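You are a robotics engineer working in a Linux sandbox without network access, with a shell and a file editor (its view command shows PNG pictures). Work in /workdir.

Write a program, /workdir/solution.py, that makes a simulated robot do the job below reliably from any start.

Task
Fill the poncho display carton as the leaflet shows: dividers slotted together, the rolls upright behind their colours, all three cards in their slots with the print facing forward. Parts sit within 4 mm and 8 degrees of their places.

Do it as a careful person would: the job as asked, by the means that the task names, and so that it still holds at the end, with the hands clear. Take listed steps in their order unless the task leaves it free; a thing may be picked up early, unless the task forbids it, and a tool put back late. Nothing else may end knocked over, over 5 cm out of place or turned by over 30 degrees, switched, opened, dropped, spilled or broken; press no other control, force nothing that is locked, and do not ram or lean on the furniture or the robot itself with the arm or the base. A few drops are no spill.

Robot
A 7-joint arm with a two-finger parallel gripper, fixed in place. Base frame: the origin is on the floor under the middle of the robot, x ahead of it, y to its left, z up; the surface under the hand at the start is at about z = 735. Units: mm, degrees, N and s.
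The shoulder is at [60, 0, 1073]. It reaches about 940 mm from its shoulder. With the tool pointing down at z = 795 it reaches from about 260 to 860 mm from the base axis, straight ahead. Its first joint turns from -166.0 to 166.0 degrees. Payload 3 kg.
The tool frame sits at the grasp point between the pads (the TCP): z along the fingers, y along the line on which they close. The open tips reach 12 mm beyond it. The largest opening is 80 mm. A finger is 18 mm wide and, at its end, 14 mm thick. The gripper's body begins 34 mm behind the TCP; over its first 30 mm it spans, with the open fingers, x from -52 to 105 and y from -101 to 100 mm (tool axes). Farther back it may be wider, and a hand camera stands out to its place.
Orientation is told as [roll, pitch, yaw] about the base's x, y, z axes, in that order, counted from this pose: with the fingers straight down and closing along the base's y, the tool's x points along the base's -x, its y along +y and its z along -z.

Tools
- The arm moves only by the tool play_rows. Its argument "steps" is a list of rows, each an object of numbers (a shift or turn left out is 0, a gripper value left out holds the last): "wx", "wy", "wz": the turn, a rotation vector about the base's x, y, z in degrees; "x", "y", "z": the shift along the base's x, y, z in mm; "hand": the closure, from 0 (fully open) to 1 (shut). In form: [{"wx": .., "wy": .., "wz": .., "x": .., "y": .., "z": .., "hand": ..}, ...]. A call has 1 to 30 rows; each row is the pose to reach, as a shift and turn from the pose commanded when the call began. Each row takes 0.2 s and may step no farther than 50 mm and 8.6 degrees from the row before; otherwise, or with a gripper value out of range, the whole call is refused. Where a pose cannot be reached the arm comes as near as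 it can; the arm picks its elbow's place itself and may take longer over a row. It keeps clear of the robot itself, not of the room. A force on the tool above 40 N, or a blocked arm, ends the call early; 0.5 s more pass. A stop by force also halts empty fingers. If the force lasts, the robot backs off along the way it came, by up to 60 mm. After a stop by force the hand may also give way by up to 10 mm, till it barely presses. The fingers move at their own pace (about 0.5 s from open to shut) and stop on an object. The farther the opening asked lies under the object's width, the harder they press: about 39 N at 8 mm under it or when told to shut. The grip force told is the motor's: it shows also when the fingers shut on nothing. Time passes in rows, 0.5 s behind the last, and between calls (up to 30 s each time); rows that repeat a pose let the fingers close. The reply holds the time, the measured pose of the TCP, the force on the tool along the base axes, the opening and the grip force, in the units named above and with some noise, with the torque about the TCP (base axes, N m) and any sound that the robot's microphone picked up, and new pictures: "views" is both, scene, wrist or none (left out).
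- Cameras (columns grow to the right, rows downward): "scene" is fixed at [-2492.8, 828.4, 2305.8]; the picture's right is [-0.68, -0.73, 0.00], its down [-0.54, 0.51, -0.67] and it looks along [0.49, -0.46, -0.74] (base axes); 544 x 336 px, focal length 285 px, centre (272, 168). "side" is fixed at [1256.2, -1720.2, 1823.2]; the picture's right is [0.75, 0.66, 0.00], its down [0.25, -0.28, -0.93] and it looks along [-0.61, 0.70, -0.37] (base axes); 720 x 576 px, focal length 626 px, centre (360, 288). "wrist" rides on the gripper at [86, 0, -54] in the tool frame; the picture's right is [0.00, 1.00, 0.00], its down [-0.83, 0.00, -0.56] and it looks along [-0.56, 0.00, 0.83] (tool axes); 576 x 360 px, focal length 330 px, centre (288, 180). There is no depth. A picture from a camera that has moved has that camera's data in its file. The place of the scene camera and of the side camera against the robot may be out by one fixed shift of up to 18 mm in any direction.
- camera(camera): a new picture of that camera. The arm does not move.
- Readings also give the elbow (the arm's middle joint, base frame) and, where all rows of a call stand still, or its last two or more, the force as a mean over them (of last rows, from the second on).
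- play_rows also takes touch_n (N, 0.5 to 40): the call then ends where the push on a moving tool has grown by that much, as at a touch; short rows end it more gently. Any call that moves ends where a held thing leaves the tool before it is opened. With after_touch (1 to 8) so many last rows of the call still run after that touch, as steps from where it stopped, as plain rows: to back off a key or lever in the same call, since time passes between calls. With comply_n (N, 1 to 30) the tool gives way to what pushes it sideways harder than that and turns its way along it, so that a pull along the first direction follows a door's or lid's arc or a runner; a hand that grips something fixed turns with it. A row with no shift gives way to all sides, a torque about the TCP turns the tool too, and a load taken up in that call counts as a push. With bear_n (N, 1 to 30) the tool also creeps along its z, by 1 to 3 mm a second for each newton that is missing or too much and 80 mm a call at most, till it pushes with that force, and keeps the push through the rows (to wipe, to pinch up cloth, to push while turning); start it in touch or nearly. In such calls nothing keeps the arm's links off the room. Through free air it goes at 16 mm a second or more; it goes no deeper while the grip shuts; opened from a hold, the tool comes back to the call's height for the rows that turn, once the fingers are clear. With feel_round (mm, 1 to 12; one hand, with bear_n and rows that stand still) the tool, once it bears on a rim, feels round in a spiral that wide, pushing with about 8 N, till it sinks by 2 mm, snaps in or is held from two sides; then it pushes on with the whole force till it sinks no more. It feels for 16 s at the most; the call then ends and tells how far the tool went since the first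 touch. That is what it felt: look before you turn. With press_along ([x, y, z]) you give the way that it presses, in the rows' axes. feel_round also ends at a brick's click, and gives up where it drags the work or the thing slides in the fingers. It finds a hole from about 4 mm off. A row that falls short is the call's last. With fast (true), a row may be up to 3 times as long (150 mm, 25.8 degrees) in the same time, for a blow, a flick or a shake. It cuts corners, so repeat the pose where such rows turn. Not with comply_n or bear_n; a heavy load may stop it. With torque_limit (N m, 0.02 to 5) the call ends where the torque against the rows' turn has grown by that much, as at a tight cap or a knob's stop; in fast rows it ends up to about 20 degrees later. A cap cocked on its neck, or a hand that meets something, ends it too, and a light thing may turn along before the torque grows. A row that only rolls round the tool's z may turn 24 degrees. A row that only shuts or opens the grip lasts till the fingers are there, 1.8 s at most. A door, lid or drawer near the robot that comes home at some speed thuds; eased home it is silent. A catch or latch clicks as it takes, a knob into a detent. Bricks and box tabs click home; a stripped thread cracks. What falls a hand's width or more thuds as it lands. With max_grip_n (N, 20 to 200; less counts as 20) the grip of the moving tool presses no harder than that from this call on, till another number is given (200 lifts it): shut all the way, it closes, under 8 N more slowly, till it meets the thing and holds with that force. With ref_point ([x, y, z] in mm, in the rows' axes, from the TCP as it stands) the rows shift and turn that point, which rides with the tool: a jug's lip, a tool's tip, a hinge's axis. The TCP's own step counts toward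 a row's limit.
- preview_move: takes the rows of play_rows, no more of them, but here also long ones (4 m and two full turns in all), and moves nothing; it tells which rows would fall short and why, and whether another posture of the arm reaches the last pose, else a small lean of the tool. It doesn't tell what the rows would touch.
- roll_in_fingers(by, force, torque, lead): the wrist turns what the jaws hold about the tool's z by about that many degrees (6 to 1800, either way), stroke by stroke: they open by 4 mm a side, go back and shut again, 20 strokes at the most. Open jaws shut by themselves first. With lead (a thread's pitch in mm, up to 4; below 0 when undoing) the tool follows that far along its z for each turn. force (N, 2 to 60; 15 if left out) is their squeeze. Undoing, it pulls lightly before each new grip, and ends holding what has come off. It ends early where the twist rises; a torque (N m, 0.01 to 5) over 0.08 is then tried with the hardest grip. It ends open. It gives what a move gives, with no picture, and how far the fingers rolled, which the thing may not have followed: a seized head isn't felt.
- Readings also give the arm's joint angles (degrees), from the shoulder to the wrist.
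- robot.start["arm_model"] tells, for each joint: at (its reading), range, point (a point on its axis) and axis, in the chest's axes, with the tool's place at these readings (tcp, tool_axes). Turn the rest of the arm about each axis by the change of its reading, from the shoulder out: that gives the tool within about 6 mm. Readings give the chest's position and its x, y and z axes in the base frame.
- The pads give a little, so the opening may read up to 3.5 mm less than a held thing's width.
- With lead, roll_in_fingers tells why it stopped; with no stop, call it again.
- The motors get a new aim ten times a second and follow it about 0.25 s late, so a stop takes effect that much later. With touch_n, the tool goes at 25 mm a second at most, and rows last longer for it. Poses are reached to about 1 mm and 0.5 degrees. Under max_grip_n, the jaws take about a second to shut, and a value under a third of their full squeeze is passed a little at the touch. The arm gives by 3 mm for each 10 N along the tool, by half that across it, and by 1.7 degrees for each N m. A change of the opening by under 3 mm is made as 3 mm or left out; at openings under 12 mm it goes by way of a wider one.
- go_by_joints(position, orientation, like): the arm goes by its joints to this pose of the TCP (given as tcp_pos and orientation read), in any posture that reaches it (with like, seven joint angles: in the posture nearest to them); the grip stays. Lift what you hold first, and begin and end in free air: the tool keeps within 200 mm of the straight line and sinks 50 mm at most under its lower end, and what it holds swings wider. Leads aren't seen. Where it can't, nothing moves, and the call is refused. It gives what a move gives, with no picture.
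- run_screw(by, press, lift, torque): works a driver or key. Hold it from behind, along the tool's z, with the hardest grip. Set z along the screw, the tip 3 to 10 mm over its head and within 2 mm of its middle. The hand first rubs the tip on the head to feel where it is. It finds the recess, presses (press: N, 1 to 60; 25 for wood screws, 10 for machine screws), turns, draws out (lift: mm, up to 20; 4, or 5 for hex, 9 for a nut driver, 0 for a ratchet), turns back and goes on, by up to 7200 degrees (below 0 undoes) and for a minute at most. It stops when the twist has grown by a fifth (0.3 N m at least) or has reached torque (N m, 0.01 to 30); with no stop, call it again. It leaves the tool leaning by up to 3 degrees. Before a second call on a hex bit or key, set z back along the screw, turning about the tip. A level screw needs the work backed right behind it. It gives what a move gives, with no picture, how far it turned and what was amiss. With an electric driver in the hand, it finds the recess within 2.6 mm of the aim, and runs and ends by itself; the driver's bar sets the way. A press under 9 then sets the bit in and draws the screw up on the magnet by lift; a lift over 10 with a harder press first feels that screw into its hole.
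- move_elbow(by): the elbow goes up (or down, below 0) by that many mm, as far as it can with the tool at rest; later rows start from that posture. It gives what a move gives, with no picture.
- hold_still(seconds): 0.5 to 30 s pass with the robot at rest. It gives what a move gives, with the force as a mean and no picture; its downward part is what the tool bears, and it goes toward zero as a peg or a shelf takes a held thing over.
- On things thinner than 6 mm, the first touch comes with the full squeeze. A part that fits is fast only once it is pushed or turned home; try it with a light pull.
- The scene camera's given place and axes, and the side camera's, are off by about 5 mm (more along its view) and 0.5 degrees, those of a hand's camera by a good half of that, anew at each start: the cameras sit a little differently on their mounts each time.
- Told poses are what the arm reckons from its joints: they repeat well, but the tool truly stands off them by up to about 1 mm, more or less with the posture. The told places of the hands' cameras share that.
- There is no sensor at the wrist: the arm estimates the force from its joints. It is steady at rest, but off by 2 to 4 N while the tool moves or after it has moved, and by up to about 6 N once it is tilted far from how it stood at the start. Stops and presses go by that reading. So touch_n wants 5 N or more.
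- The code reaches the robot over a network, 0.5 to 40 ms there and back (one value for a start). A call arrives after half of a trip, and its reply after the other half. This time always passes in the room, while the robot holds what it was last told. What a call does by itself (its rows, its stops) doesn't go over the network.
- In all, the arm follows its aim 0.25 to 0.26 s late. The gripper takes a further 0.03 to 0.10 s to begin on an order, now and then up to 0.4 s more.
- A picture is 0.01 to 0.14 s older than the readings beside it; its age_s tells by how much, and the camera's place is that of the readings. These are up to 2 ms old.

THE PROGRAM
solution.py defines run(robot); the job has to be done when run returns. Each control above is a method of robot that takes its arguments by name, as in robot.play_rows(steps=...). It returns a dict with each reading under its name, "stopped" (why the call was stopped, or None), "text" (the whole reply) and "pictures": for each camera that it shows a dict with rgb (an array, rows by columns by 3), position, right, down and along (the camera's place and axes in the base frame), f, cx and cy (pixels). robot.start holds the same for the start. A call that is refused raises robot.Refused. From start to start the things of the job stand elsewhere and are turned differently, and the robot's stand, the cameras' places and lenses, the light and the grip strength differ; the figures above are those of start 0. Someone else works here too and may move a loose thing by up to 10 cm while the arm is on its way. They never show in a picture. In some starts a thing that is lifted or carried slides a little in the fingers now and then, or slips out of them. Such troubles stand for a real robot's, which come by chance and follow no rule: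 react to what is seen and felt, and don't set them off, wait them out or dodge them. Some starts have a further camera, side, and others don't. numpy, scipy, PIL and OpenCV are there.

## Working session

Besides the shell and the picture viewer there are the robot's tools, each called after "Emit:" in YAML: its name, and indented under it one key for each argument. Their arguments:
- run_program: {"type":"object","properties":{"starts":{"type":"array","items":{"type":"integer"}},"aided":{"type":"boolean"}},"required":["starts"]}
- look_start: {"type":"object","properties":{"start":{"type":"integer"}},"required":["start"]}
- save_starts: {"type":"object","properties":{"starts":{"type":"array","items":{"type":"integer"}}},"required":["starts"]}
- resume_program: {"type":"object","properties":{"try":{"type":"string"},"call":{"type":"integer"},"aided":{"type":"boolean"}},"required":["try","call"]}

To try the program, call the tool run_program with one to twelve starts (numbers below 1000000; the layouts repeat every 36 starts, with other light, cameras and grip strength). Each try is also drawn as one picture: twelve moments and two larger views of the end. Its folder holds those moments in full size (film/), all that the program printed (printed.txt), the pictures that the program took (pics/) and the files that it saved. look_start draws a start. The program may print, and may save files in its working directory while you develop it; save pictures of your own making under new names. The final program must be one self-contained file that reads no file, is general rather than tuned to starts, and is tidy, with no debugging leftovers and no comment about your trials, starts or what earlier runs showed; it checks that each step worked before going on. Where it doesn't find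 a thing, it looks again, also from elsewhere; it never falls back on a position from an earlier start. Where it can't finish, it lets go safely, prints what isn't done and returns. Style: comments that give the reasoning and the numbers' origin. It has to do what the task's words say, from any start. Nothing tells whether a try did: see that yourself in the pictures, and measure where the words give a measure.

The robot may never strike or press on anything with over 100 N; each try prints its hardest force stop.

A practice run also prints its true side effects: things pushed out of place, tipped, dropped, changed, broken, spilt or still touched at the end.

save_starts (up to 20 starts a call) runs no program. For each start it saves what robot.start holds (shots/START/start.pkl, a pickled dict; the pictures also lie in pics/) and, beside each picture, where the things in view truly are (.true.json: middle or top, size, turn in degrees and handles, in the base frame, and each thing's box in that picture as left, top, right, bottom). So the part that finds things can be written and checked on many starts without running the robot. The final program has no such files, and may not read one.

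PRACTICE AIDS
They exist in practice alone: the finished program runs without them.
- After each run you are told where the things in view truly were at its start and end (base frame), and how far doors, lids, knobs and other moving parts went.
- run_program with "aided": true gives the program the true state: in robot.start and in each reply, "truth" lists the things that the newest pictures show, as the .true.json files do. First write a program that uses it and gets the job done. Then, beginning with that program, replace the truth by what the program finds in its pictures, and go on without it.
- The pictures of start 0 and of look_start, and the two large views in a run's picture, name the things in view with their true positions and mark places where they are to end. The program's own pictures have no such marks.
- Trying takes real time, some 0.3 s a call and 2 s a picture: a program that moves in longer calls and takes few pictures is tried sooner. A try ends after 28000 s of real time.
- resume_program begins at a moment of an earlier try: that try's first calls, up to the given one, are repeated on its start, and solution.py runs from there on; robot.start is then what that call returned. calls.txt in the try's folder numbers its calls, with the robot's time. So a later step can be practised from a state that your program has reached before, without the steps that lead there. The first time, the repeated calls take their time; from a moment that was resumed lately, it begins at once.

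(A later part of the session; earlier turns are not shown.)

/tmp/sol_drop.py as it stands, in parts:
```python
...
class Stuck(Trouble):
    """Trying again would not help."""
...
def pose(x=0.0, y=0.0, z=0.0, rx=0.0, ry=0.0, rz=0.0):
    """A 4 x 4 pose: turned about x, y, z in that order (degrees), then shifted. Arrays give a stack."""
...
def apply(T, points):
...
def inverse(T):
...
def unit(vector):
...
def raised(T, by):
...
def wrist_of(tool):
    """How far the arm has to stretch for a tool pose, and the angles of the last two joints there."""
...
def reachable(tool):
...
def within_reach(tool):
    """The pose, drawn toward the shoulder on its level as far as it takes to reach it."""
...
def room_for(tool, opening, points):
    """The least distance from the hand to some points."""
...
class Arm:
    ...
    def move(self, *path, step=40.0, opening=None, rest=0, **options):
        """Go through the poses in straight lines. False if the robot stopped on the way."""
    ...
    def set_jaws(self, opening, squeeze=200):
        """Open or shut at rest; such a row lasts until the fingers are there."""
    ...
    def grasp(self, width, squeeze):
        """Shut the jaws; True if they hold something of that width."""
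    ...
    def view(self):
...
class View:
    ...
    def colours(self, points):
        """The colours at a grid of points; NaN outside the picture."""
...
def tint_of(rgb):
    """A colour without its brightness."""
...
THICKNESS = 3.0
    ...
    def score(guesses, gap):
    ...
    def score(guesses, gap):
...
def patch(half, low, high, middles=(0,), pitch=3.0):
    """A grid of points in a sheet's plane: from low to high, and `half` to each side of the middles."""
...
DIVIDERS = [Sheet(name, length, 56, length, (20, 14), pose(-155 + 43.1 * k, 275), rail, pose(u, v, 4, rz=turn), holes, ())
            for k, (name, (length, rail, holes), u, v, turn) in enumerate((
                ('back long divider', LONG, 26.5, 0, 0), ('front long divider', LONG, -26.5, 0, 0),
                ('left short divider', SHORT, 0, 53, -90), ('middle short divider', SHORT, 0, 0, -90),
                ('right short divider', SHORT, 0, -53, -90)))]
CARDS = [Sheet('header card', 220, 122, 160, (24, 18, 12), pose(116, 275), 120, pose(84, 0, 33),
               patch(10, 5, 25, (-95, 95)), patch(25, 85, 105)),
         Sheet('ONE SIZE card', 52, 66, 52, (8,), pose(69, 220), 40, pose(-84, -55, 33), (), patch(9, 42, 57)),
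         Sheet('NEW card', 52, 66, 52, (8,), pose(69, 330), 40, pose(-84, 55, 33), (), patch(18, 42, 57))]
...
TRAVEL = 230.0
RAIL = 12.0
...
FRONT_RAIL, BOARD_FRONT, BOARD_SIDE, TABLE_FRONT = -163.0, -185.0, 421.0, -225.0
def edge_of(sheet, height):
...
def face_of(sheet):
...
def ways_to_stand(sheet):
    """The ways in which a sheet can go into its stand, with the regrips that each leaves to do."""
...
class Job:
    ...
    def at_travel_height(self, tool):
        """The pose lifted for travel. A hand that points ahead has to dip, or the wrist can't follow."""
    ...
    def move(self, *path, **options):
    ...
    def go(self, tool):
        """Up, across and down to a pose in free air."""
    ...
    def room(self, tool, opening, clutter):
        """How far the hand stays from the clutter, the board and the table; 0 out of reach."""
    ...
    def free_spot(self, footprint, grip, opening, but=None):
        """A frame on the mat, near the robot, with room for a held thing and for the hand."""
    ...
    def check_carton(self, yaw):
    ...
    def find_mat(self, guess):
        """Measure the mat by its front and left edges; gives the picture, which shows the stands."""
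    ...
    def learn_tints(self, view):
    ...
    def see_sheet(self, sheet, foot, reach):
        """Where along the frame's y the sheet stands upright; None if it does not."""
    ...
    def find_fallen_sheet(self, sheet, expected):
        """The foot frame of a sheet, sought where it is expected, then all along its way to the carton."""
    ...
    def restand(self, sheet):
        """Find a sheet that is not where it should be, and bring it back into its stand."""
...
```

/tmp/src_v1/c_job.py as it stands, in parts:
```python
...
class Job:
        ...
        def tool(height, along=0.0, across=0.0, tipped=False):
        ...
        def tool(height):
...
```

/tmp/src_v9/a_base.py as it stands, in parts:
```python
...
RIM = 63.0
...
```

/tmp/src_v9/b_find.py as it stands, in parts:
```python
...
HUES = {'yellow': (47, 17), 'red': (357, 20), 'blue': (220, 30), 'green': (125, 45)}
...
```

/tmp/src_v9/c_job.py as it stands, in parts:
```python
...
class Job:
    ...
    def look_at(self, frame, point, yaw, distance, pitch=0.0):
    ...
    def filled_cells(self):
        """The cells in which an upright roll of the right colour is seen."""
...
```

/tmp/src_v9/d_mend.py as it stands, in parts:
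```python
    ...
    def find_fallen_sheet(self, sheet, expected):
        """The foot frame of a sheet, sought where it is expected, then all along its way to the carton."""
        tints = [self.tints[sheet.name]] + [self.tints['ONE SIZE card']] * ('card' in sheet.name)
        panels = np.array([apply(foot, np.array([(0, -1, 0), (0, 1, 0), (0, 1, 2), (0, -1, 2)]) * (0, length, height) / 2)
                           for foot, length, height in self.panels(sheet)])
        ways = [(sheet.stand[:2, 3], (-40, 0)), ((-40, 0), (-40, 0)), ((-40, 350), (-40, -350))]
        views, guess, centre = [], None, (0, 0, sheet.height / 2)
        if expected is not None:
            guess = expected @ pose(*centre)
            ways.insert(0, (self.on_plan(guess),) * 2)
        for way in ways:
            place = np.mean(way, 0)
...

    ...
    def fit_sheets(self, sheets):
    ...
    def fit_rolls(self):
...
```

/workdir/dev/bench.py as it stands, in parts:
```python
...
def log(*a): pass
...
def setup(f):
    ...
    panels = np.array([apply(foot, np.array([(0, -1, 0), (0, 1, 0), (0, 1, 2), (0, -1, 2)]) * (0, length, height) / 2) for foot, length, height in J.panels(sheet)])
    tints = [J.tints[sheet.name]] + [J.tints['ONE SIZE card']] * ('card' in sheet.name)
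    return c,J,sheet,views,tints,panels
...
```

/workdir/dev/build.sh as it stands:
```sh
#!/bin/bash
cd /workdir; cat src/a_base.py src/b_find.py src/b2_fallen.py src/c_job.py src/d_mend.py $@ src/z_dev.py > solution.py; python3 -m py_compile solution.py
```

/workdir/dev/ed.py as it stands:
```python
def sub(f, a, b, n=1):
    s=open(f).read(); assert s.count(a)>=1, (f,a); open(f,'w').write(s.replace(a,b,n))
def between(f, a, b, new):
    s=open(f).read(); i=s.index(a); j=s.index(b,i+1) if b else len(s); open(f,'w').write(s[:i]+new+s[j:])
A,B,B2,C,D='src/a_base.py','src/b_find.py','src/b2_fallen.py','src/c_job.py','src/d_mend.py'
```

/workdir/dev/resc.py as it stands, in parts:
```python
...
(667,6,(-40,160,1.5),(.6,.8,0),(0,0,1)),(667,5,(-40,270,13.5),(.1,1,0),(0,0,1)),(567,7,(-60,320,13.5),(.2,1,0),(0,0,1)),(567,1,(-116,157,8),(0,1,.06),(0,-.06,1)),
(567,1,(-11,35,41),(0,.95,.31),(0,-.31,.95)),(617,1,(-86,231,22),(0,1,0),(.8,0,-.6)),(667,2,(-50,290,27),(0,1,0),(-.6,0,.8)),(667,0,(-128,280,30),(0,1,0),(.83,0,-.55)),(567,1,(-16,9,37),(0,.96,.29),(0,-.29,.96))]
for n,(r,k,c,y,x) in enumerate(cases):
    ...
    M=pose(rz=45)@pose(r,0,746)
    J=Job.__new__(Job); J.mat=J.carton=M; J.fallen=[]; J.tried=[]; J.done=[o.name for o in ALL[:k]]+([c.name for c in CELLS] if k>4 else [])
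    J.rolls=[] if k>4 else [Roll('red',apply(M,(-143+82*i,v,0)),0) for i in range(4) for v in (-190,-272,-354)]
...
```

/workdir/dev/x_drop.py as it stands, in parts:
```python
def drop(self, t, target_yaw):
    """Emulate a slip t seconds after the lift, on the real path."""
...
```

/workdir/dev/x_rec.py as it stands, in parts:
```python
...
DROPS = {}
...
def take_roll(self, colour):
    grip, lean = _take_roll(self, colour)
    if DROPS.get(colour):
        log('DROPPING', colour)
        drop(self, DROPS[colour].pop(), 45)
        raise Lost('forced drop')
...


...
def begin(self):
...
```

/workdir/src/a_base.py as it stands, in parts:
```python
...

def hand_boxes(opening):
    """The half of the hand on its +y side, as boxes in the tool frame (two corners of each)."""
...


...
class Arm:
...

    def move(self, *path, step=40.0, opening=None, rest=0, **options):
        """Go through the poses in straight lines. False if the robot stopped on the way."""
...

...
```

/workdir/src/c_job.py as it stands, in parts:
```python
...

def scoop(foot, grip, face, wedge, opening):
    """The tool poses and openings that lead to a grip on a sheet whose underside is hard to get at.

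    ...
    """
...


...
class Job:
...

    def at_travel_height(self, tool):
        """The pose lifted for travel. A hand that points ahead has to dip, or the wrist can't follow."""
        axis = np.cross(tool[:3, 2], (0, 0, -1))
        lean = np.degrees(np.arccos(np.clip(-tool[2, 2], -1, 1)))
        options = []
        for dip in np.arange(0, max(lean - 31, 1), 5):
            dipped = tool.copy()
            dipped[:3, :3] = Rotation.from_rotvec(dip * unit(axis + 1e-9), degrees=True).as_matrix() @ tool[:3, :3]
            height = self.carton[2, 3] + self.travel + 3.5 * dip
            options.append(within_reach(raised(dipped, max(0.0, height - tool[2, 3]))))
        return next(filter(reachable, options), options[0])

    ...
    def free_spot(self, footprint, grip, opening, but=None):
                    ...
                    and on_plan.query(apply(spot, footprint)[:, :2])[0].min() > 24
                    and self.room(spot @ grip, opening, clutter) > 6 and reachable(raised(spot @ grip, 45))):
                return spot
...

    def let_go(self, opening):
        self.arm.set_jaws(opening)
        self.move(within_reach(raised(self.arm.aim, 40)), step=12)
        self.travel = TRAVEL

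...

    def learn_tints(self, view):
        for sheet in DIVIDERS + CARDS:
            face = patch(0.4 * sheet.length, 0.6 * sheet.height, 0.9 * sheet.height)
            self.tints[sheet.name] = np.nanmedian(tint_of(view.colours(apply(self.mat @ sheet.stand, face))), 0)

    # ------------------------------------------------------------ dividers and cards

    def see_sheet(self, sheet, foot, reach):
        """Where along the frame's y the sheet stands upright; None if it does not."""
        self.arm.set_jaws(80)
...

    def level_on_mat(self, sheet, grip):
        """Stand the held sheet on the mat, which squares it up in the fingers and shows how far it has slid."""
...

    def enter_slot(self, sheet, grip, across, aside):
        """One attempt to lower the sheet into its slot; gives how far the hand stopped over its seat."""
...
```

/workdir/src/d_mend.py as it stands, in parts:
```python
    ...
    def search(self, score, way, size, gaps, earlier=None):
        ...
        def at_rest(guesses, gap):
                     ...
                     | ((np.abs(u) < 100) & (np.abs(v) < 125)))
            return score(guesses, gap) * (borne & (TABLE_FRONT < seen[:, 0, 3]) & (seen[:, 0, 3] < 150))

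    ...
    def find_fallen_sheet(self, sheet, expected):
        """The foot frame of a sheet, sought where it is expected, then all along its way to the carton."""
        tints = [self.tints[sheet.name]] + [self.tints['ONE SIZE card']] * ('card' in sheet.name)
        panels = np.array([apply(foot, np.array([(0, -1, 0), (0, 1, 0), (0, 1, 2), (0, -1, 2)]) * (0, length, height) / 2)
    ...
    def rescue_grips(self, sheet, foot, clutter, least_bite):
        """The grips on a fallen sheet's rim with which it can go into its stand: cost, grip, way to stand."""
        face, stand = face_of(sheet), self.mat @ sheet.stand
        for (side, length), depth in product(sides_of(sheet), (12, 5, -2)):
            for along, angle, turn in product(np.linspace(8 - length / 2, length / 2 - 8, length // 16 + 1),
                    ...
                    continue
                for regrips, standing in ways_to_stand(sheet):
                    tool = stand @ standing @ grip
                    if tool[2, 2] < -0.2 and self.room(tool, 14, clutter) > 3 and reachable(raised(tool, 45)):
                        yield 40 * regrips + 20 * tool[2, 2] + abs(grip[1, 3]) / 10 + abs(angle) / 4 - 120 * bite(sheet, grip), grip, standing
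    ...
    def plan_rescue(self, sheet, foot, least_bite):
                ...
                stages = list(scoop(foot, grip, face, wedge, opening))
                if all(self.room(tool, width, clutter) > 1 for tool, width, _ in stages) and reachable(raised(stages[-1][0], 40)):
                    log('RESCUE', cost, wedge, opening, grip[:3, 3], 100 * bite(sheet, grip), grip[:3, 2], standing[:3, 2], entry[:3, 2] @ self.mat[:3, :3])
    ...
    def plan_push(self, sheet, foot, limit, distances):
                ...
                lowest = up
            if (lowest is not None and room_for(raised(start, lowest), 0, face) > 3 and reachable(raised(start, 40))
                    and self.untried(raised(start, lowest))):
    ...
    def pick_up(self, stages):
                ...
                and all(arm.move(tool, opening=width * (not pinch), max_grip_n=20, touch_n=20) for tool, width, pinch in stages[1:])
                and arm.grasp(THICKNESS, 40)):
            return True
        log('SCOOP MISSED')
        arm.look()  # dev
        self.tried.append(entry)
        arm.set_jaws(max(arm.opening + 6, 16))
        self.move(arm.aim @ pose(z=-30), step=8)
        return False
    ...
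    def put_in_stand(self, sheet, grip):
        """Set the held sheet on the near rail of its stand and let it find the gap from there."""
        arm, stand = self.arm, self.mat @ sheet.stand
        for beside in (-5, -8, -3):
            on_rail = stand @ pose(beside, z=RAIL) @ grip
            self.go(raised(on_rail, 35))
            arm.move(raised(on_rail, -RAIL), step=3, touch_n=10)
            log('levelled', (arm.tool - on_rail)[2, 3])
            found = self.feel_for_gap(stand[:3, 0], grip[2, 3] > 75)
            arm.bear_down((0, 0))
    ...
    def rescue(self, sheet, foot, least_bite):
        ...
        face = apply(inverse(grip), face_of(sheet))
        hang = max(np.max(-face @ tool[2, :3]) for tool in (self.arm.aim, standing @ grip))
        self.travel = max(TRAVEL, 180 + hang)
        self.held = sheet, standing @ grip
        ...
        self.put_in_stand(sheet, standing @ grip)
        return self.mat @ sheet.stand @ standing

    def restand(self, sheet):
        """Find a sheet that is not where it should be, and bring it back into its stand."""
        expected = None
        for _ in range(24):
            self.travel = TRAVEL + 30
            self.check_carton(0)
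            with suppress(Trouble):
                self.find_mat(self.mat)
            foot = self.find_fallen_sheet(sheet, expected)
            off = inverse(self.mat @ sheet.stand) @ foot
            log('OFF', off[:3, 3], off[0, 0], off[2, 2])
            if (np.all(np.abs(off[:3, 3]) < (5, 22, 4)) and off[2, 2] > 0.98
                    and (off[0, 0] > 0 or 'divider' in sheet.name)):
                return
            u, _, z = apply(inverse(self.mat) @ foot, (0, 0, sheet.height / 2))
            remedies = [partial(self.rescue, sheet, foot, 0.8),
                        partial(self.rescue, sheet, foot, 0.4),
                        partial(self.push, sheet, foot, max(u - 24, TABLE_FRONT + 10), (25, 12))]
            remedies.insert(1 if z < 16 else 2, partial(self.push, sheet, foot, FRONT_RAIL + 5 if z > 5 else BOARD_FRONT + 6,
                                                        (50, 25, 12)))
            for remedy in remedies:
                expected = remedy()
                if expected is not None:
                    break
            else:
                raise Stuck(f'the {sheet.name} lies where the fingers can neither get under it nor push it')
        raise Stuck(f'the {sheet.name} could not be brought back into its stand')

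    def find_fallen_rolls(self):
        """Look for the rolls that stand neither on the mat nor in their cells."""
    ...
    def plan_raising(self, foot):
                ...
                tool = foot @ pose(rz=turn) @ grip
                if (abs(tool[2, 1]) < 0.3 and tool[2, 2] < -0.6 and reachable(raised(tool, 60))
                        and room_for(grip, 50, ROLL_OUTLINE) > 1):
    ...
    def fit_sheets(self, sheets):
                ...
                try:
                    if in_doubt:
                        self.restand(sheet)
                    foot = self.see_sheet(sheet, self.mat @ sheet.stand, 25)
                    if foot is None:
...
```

```bash
cd /workdir; cp -r src /tmp/src_v9b; cat > /tmp/e.py <<'E'
exec(open('dev/ed.py').read())
# travel
between(C,'    def at_travel_height','    def move(self, *path','''    def at_travel_height(self, tool):
        """The pose lifted for travel."""
        return within_reach(raised(dipped(tool), max(0.0, self.carton[2, 3] + self.travel - tool[2, 3])))

    def approachable(self, tool):
        """Whether the arm can come down to a pose from travel height without its last joint running out."""
        high = self.at_travel_height(tool)
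        (*_, before), (*_, after) = wrist_of(high), wrist_of(tool)
        return reachable(high) and reachable(raised(tool, 40)) and abs(after - before) < 90 and -195 < after < 108

''')
sub(A,'''def hand_boxes(''','''def dipped(tool):
    """The pose for a move by the joints, which is often refused to a hand that points ahead."""
    lean = np.degrees(np.arccos(np.clip(-tool[2, 2], -1, 1)))
    turned = tool.copy()
    if lean > 48:
        turn = (lean - 30) * unit(np.cross(tool[:3, 2], (0, 0, -1)))
        turned[:3, :3] = Rotation.from_rotvec(turn, degrees=True).as_matrix() @ tool[:3, :3]
    return turned


def hand_boxes(''')
sub(C,"and self.room(spot @ grip, opening, clutter) > 6 and reachable(raised(spot @ grip, 45))):","and self.room(spot @ grip, opening, clutter) > 6 and self.approachable(spot @ grip)):")
# tints
between(C,'    def learn_tints','    # ------------------------------------------------------------ dividers and cards','''    def learn_tints(self, view):
        def tint(sheet):
            face = patch(0.4 * sheet.length, 0.6 * sheet.height, 0.9 * sheet.height)
            return np.nanmedian(tint_of(view.colours(apply(self.mat @ sheet.stand, face))), 0)

        board = np.median([tint(sheet) for sheet in DIVIDERS], 0)
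        self.tints.update({sheet.name: tint(sheet) if 'card' in sheet.name else board for sheet in DIVIDERS + CARDS})

''')
# levelling
between(C,'    def level_on_mat','    def enter_slot','''    def settle(self, standing):
        """Lower the held sheet onto its foot; gives how far over the pose the hand then stands.

        A sheet that hangs askew is turned square in the fingers by this, but its corner sticks and
        stops each push after a few degrees. So the push is renewed until the hand sinks no more.
        """
        arm = self.arm
        self.go(raised(standing, 45))
        for _ in range(10):
            level = arm.tool[2, 3]
            arm.move(raised(standing, (arm.tool - standing)[2, 3] + 3), raised(standing, -12), step=3, touch_n=12)
            log('levelled', (arm.tool - standing)[2, 3])
            if arm.tool[2, 3] > level - 1:
                break
        return (arm.tool - standing)[2, 3]

    def level_on_mat(self, sheet, grip):
        """Stand the held sheet on the mat, which squares it up in the fingers and shows how far it has slid."""
        grip = raised(grip, self.settle(self.free_spot(edge_of(sheet, 0), grip, 3, sheet) @ grip))
        self.held = sheet, grip
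        return grip

''')
sub(D,'''            self.go(raised(on_rail, 35))
            arm.move(raised(on_rail, -RAIL), step=3, touch_n=10)
            log('levelled', (arm.tool - on_rail)[2, 3])
''','''            self.settle(on_rail)
''')
sub(D,"arm, stand = self.arm, self.mat @ sheet.stand\n        for beside","arm, stand = self.arm, self.mat @ spare_stand(sheet)\n        for beside")
sub(C,'''def scoop(''','''def spare_stand(sheet):
    """The empty stand with the most room round it."""
    return DIVIDERS[0 if sheet is DIVIDERS[0] else 1].stand


def regrips_left(sheet, foot):
    """How many regrips a sheet needs, given its foot frame against a stand; 3 if it isn't in that stand."""
    centre = (0, 0, sheet.height / 2)
    return min((regrips for regrips, standing in ways_to_stand(sheet)
                if np.all(np.abs(apply(foot, centre) - apply(standing, centre)) < (4 + standing[2, 3] / 8 + sheet.height / 12, 24, 5))
                and np.all(np.sum(foot * standing, 0)[:3] > 0.96)), default=3)


def scoop(''')
sub(D,"            return score(guesses, gap) * (borne & (TABLE_FRONT < seen[:, 0, 3]) & (seen[:, 0, 3] < 150))",
"""            u, v, z = seen[:, :3, 3].T
            propped = (z < 30 + gap) | ((u > -175) & (np.abs(v) < 385))
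            return score(guesses, gap) * (borne & propped & (TABLE_FRONT < u) & (u < 150))""")
sub(D,"tints = [self.tints[sheet.name]] + [self.tints['ONE SIZE card']] * ('card' in sheet.name)","tints = [self.tints[sheet.name] * k for k in (1, 1.2)] + [self.tints['ONE SIZE card']] * ('card' in sheet.name)")
sub(D,"face, stand = face_of(sheet), self.mat @ sheet.stand\n","face, stand = face_of(sheet), self.mat @ spare_stand(sheet)\n        ways = [way for way in ways_to_stand(sheet) if way[0] < regrips_left(sheet, inverse(stand) @ foot)]\n")
sub(D,"for regrips, standing in ways_to_stand(sheet):\n","for regrips, standing in ways:\n")
sub(D,"self.room(tool, 14, clutter) > 3 and reachable(raised(tool, 45)):","self.room(tool, 14, clutter) > 3 and self.approachable(tool):")
sub(D,"if all(self.room(tool, width, clutter) > 1 for tool, width, _ in stages) and reachable(raised(stages[-1][0], 40)):","if (all(self.room(tool, width, clutter) > 1 for tool, width, _ in stages)\n                        and self.approachable(entry @ pose(z=-40)) and self.approachable(stages[-1][0])):")
sub(D,"room_for(raised(start, lowest), 0, face) > 3 and reachable(raised(start, 40))","room_for(raised(start, lowest), 0, face) > 3 and self.approachable(start)")
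sub(D,"abs(tool[2, 1]) < 0.3 and tool[2, 2] < -0.6 and reachable(raised(tool, 60))","abs(tool[2, 1]) < 0.3 and tool[2, 2] < -0.6 and self.approachable(tool)")
sub(D,"""        hang = max(np.max(-face @ tool[2, :3]) for tool in (self.arm.aim, standing @ grip))
        self.travel = max(TRAVEL, 180 + hang)""","""        hang = max(np.max(-face @ dipped(tool)[2, :3]) for tool in (self.arm.aim, standing @ grip))
        self.travel = max(TRAVEL, 165 + hang)""")
sub(D,"return self.mat @ sheet.stand @ standing","return self.mat @ spare_stand(sheet) @ standing")
sub(D,"""        arm.set_jaws(opening)
        self.go(within_reach(raised(entry @ pose(z=-40), 30)))""","""        self.tried.append(entry)
        arm.set_jaws(opening)
        self.go(within_reach(raised(entry @ pose(z=-40), 30)))""")
sub(D,"""                and arm.grasp(THICKNESS, 40)):
            return True""","""                and arm.grasp(THICKNESS, 40)):
            self.tried = []
            return True""")
sub(D,"        self.tried.append(entry)\n        arm.set_jaws(max(","        arm.set_jaws(max(")
between(D,'    def restand','    def find_fallen_rolls','''    def restand(self, sheet):
        """Find a sheet that is not where it should be, and bring it back into a stand; gives that stand."""
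        expected, misses = None, 0
        for _ in range(24):
            self.travel = TRAVEL + 30
            self.check_carton(0)
            with suppress(Trouble):
                self.find_mat(self.mat)
            foot = self.find_fallen_sheet(sheet, expected)
            for stand in (sheet.stand, spare_stand(sheet)):
                if regrips_left(sheet, inverse(self.mat @ stand) @ foot) == 0:
                    return stand
            u, _, z = apply(inverse(self.mat) @ foot, (0, 0, sheet.height / 2))
            sure, doubtful = (partial(self.rescue, sheet, foot, least_bite) for least_bite in (0.8, 0.4))
            safe = partial(self.push, sheet, foot, FRONT_RAIL + 5 if z > 5 else BOARD_FRONT + 6, (50, 25, 12))
            risky = partial(self.push, sheet, foot, max(u - 24, TABLE_FRONT + 10), (25, 12))
            for remedy in ((safe, risky, sure, doubtful) if misses > 1 else (sure, safe, doubtful, risky) if z < 16
                           else (sure, doubtful, safe, risky)):
                expected = remedy()
                if expected is not None:
                    misses = misses + 1 if expected is foot else 0
                    break
            else:
                raise Stuck(f'the {sheet.name} lies where the fingers can neither get under it nor push it')
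        raise Stuck(f'the {sheet.name} could not be brought back into a stand')

''')
sub(D,"""                    if in_doubt:
                        self.restand(sheet)
                    foot = self.see_sheet(sheet, self.mat @ sheet.stand, 25)""","""                    stand = self.restand(sheet) if in_doubt else sheet.stand
                    foot = self.see_sheet(sheet, self.mat @ stand, 25)""")
E
python3 /tmp/e.py; sed -i "s/tints = \[J.tints\[sheet.name\]\] +/tints = [np.median([J.tints[s.name] for s in DIVIDERS],0)*k for k in (1,1.2)] +/" dev/bench.py; timeout 570 python3 dev/bench.py 028_start135 028_start134 028_start136 023_start135 028_start130_99
```

```text
023_start135_23 k1 [-86. 230.  22.] found 0.66 err 1 false 0.51 [ -8. -10.  40.] 43s
028_start130_99 k2 [-39. 246.  46.] found 0.57 err 2 false 0.49 [ -6. -27.  44.] 43s
028_start134_24 k1 [-18.  54.  45.] found 0.66 err 1 false 0.55 [ -3. -56.  54.] 42s
028_start134_54 k2 [-49. 274.  27.] found 0.55 err 262 TRUE 0.56 at [21. 22. 30.] 32s
028_start134_83 k3 [-22. 266.  12.] found 0.69 err 1 false 0.57 [ -5. -27.  48.] 40s
028_start135_18 k0 [-34.  53.  45.] found 0.63 err 1 false 0.47 [-154.  372.   96.] 40s
028_start136_18 k0 [-186.  275.    1.] found 0.64 err 1 false 0.45 [-47. -69.  99.] 41s
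028_start136_217 k2 [-71. 173.  27.] found 0.61 err 2 false 0.47 [ 10. -38.  28.] 42s
028_start136_247 k4 [-59. 166.   8.] found 0.81 err 1 false 0.49 [  8. -31.  36.] 43s
```

```bash
cd /workdir; grep -H "left the tool" runs/0[012]*/log.txt | grep -v "drop" | sed 's/runs\///; s/\/log.txt:/ /; s/F=.*w=/w=/; s/STOP.*//' | awk '{n=split($4,a,"/"); $4=a[n-3]"/"a[n-2]"/"a[n-1]"/"a[n]; print}' | cut -c1-170; cat dev/x_exp4.py | head -30
```

```text
012_start5 193 t=288.7 /fit_roll/look_at/go p=[ 23.63 -270.45 196.43] w=13.3 g=0.0 q3=2.5
013_start3 197 t=314.2 fit_roll/check_carton/look_at/go p=[ 24.32 -279.53 112.3 ] w=0.0 g=17.9 q3=1.9
014_start39 346 t=538.4 /fit/fit_roll/take_roll p=[ 99.69 -353.73 108.47] w=30.2 g=0.1 q3=1.3
014_start55 109 t=182.9 check_carton/look_at/go/swing p=[-20.74 174.9 259.3 ] w=0.0 g=21.6 q3=3.6
014_start56 311 t=496.0 fit_roll/check_carton/look_at/go p=[ -57.4 -270.76 229.73] w=18.0 g=0.2 q3=2.6
014_start63 136 t=224.0 /fit/fit_sheet/take_sheet p=[ 2.08 276.55 74.57] w=0.0 g=24.9 q3=0.0
016_start104 140 t=264.7 ///let_go p=[-154.4 275.23 92.29] w=13.7 g=0.0 q3=0.6
016_start104 <run_path>.Trouble: the ///arm was stopped in row 4: the held thing left the tool; the commanded pose is now the measured one
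019_start110 59 t=98.7 check_carton/look_at/go/swing p=[ 0.62 -64.64 257.69] w=0.0 g=25.2 q3=2.0
020_start124 364 t=570.8 fit_roll/check_carton/look_at/go p=[-146.11 -278.76 115.73] w=21.6 g=0.0 q3=-4.0
020_start127 137 t=282.2 restand/put_in_stand/go/swing p=[-82.83 107.3 330.83] w=0.0 g=22.2 q3=1.3
021_start132 200 t=558.9 fit_sheets/restand/pick_up/look p=[-74.82 14.18 76.64] w=12.0 g=30.2 q3=-0.8
023_start128 674 t=1831.3 insert_sheet/level_on_mat/go/swing p=[-149.3 -49.58 248.63] w=0.0 g=21.4 q3=1.1
023_start133 347 t=922.1 fit_sheets/restand/put_in_stand/go {'touch_n': 15} p=[-73.92 256.56 272.62] w=0.0 g=15.1 q3=5.3
023_start133 583 t=1633.5 restand/put_in_stand/go/swing p=[-74.01 296.86 336.52] w=0.0 g=15.4 q3=3.7
028_start128 314 t=740.9 insert_sheet/level_on_mat/go/swing p=[-143.12 -47.77 250.26] w=0.0 g=21.2 q3=0.4
028_start130 330 t=893.3 rescue/put_in_stand/go/swing p=[-77.24 253.85 321.12] w=0.0 g=27.6 q3=-1.3


def views_round(self, place):
    self.arm.set_jaws(80)
    views = []
    for yaw, pitch in ((-80, 0), (0, 0), (0, 30), (90, 0), (180, 0)):
        tool = next((T for T in (self.at_travel_height(looking_at(place, heading(self.mat) + yaw + d, 380, pitch)) for d in (0, -20, 20, -40, 40)) if reachable(T)), None)
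        if tool is not None:
            self.go(tool); views.append(self.arm.look())
    return views


def do(self):
    rng = np.random.default_rng(int(self.arm.robot.start['pictures']['wrist']['rgb'].sum()))
    self.calibrate(); self.find_mat(); self.survey_rolls()
    log('MAT', list(map(float, self.mat.ravel())))
    k = rng.integers(5)
    for part in DIVIDERS[:k]:
        self.fit(part); self.done.append(part.name)
    for sheet in (DIVIDERS[k], CARDS[0], CARDS[1 + rng.integers(2)]):
        foot = self.see_sheet(sheet, self.mat @ sheet.stand, 25)
        if foot is None: continue
        grip, side = self.take_sheet(sheet, foot)
        log('DROPPING', sheet.name)
        place = drop(self, rng.uniform(0.7, 5), wrap(side + heading(sheet.seat), 45))
        self.let_go(22)
        u, v, _ = apply(inverse(self.mat), place)
        views_round(self, apply(self.mat, (np.clip(u, -80, 40), v, 20)))
Job.do = do
```

```bash
cd /workdir; cat > /tmp/e.py <<'E'
exec(open('dev/ed.py').read())
sub(D,"ways = [(sheet.stand[:2, 3], (-40, 0)), ((-40, 0), (-40, 0)), ((-40, 350), (-40, -350))]",
"ways = [(sheet.stand[:2, 3], (-40, 0)), ((-100, 275), (60, 275)), ((-40, 0), (-40, 0)), ((-40, 350), (-40, -350))]")
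sub('dev/x_rec.py',"""    if DROPS.get(colour):
        log('DROPPING', colour)
        drop(self, DROPS[colour].pop(), 45)""","""    t = DROPS[colour].pop() if DROPS.get(colour) else None
    if t:
        log('DROPPING', colour)
        drop(self, t, 45)""")
E
python3 /tmp/e.py; cat > dev/x_b.py <<'E'


def do(self):
    rng = begin(self)
    for colour in rng.choice(list(HUES), 3, replace=False): DROPS[str(colour)] = [rng.uniform(2.3, 4.7)] + [None] * rng.integers(3)
    DROPS[CARDS[rng.integers(3)].name] = rng.uniform(2.3, 4.7)
    self.fit_sheets(DIVIDERS); self.fit_rolls(); self.fit_sheets(CARDS)
    filled = self.filled_cells()
    log('FINAL', len(filled))
    self.look_at(self.carton, (0, 0, RIM), 0, 330)
Job.do = do
E
dev/build.sh dev/x_drop.py dev/x_rec.py dev/x_b.py; python3 - <<'E'
import sys; sys.path.insert(0,'dev')
from lib import *
exec(''.join(open('src/'+f).read() for f in ('a_base.py','b_find.py','b2_fallen.py','c_job.py','d_mend.py')))
for s in (DIVIDERS[0],DIVIDERS[3],CARDS[0],CARDS[1]):
    print([regrips_left(s,f@pose(1,0,0,ry=2)) for r,f in ways_to_stand(s)],[int(r) for r,f in ways_to_stand(s)],regrips_left(s,pose(0,0,10)),regrips_left(s,pose(0,0,0,ry=20)),regrips_left(s,pose(12,0,0)))
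E
timeout 300 python3 dev/resc.py 0 4 6 8 9 10 11 12 2>&1 | cut -c1-250
```

```text
[0, 0, 1, 1, 1, 1, 2, 2] [0, 0, 1, 1, 1, 1, 2, 2] 3 3 3
[0, 0, 1, 1, 1, 1, 2, 2] [0, 0, 1, 1, 1, 1, 2, 2] 3 3 3
[0, True, 1, 1, 1, 1, 2, 2] [0, 1, 1, 1, 1, 1, 2, 2] 3 3 0
[0, True, 1, 1, 1, 1, 2, 2] [0, 1, 1, 1, 1, 1, 2, 2] 3 3 3
Traceback (most recent call last):
  File "/workdir/dev/resc.py", line 26, in <module>
    if grip(.8): break
       ~~~~^^^^
  File "/workdir/dev/resc.py", line 25, in grip
    if J.plan_rescue(sheet,foot,b): a=last[0]; out.append(f'GRIP w{a[2]} o{a[3]} g{a[4][1]:.0f},{a[4][2]:.0f} b{a[5]:.0f} z{a[-1]} cost {a[1]:.0f}'); return True
       ~~~~~~~~~~~~~^^^^^^^^^^^^^^
  File "<string>", line 1288, in plan_rescue
  File "<string>", line 1280, in rescue_grips
  File "<string>", line 794, in approachable
  File "<string>", line 790, in at_travel_height
AttributeError: 'Job' object has no attribute 'travel'
```

```bash
cd /workdir; cat > /tmp/e.py <<'E'
exec(open('dev/ed.py').read())
between(C,'def regrips_left','def scoop(','''def regrips_left(sheet, foot):
    """How many regrips a sheet needs, given its foot frame against a stand; 3 if it isn't in that stand."""
    for regrips, standing in ways_to_stand(sheet):
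        due, seen = (apply(frame, (0, 0, sheet.height / 2)) for frame in (standing, foot))
        if np.all(np.abs(seen - due) < (4 + due[2] / 12, 24, 5)) and np.all((foot * standing).sum(0)[:3] > 0.96):
            return regrips
    return 3


''')
sub('dev/resc.py',"J.fallen=[];","J.travel=260; J.fallen=[];")
E
python3 /tmp/e.py; cat >> /tmp/x <<'E'
E
sed -i 's/(567,1,(-16,9,37),(0,.96,.29),(0,-.29,.96))\]/(567,1,(-16,9,37),(0,.96,.29),(0,-.29,.96)),(567,4,(-112,275,77),(0,0,1),(1,0,0)),(717,3,(-112,275,77),(0,0,1),(1,0,0)),(717,0,(-155,275,110),(0,0,1),(1,0,0)),(567,0,(-155,275,110),(0,0,1),(1,0,0)),(567,2,(-182,179,1.5),(.7,-.7,0),(0,0,1))]/' dev/resc.py; (timeout 500 python3 dev/resc.py 0 4 6 8 9 10 19 20 2>&1 | cut -c1-250) & (timeout 500 python3 dev/resc.py 11 12 21 22 23 14 15 2>&1 | cut -c1-250); wait; dev/build.sh dev/x_drop.py dev/x_rec.py dev/x_b.py
```

```text
11 667 header card (-40,270,-6°) >-56,0> (-83,278,-14°) >-57,-0> (-125,285,-23°) >-48,28> (-146,305,-36°) GRIP w0 o16 g-102,110 b90 z[ 0.81 -0.58  0.  ] cost -115 11
12 567 NEW card (-60,320,-11°) >-48,-28> (-104,296,-14°) >-39,-39> (-143,271,-28°) >-8,-30> (-152,251,-39°) >-5,-19> (-155,239,-38°) GRIP w55 o36 g-18,68 b48 z[ 0.53 -0.23 -0.82] cost -9 11
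14 567 front long divider (-11,35,0°) GRIP w45 o42 g102,44 b93 z[ 0.61 -0.12 -0.78] cost -57 2
15 617 front long divider (-86,231,0°) GRIP w30 o50 g-55,44 b100 z[-0.12 -0.   -0.99] cost -94 1
21 717 back long divider (-155,275,90°) GRIP w0 o16 g8,44 b100 z[-0.  1.  0.] cost -136 1
22 567 back long divider (-155,275,90°) GRIP w0 o16 g55,44 b100 z[-0.  1.  0.] cost -131 1
23 567 left short divider (-182,179,45°) GRIP w0 o16 g-65,8 b90 z[ 0.71 -0.71  0.  ] cost -78 1
0 567 back long divider (-143,273,0°) >-15,-55> (-144,227,6°) >-15,-55> (-144,183,13°) >-26,-15> (-153,171,20°) >-12,-12> (-156,163,23°) >6,21> (-155,174,24°) GRIP w45 o30 g102,58 b47 z[ 0.7  -0.07 -0.71] cost -5 21
4 717 left short divider (-171,75,-30°) >-16,59> (-167,110,-46°) >-21,21> (-174,122,-56°) GRIP w45 o42 g-69,44 b90 z[ 0.4  -0.59 -0.71] cost -68 6
6 567 left short divider (-191,275,0°) RISK >-29,-8> (-203,265,9°) GRIP w55 o56 g54,51 b82 z[ 0.79 -0.03 -0.61] cost -42 8
8 567 middle short divider (-135,20,0°) >-43,-43> (-149,-11,16°) >-48,-28> (-167,-34,34°) >-21,-21> (-173,-48,43°) >-15,-26> (-175,-64,51°) RISK >-34,-9> (-195,-71,59°) RISK >-34,-9> (-210,-71,70°) RISK >-0,32> (-210,-46,70°) RISK >0,32> (-211,-21,71
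9 672 front long divider (-40,142,0°) GRIP w30 o80 g-8,44 b100 z[ 0.84 -0.25 -0.49] cost -89 1
10 667 ONE SIZE card (-40,160,-37°) >-55,0> (-90,159,-36°) >-55,0> (-140,158,-34°) >-30,0> (-165,157,-33°) >-15,9> (-175,163,-33°) RISK >-26,15> (-193,178,-40°) GRIP w55 o36 g-18,68 b47 z[ 0.57 -0.1  -0.82] cost -3 16
19 567 right short divider (-112,275,90°) GRIP w0 o16 g54,44 b100 z[ 0.    0.87 -0.5 ] cost -121 0
20 717 middle short divider (-112,275,90°) GRIP w0 o16 g8,44 b100 z[-0.    0.97 -0.26] cost -132 0
```

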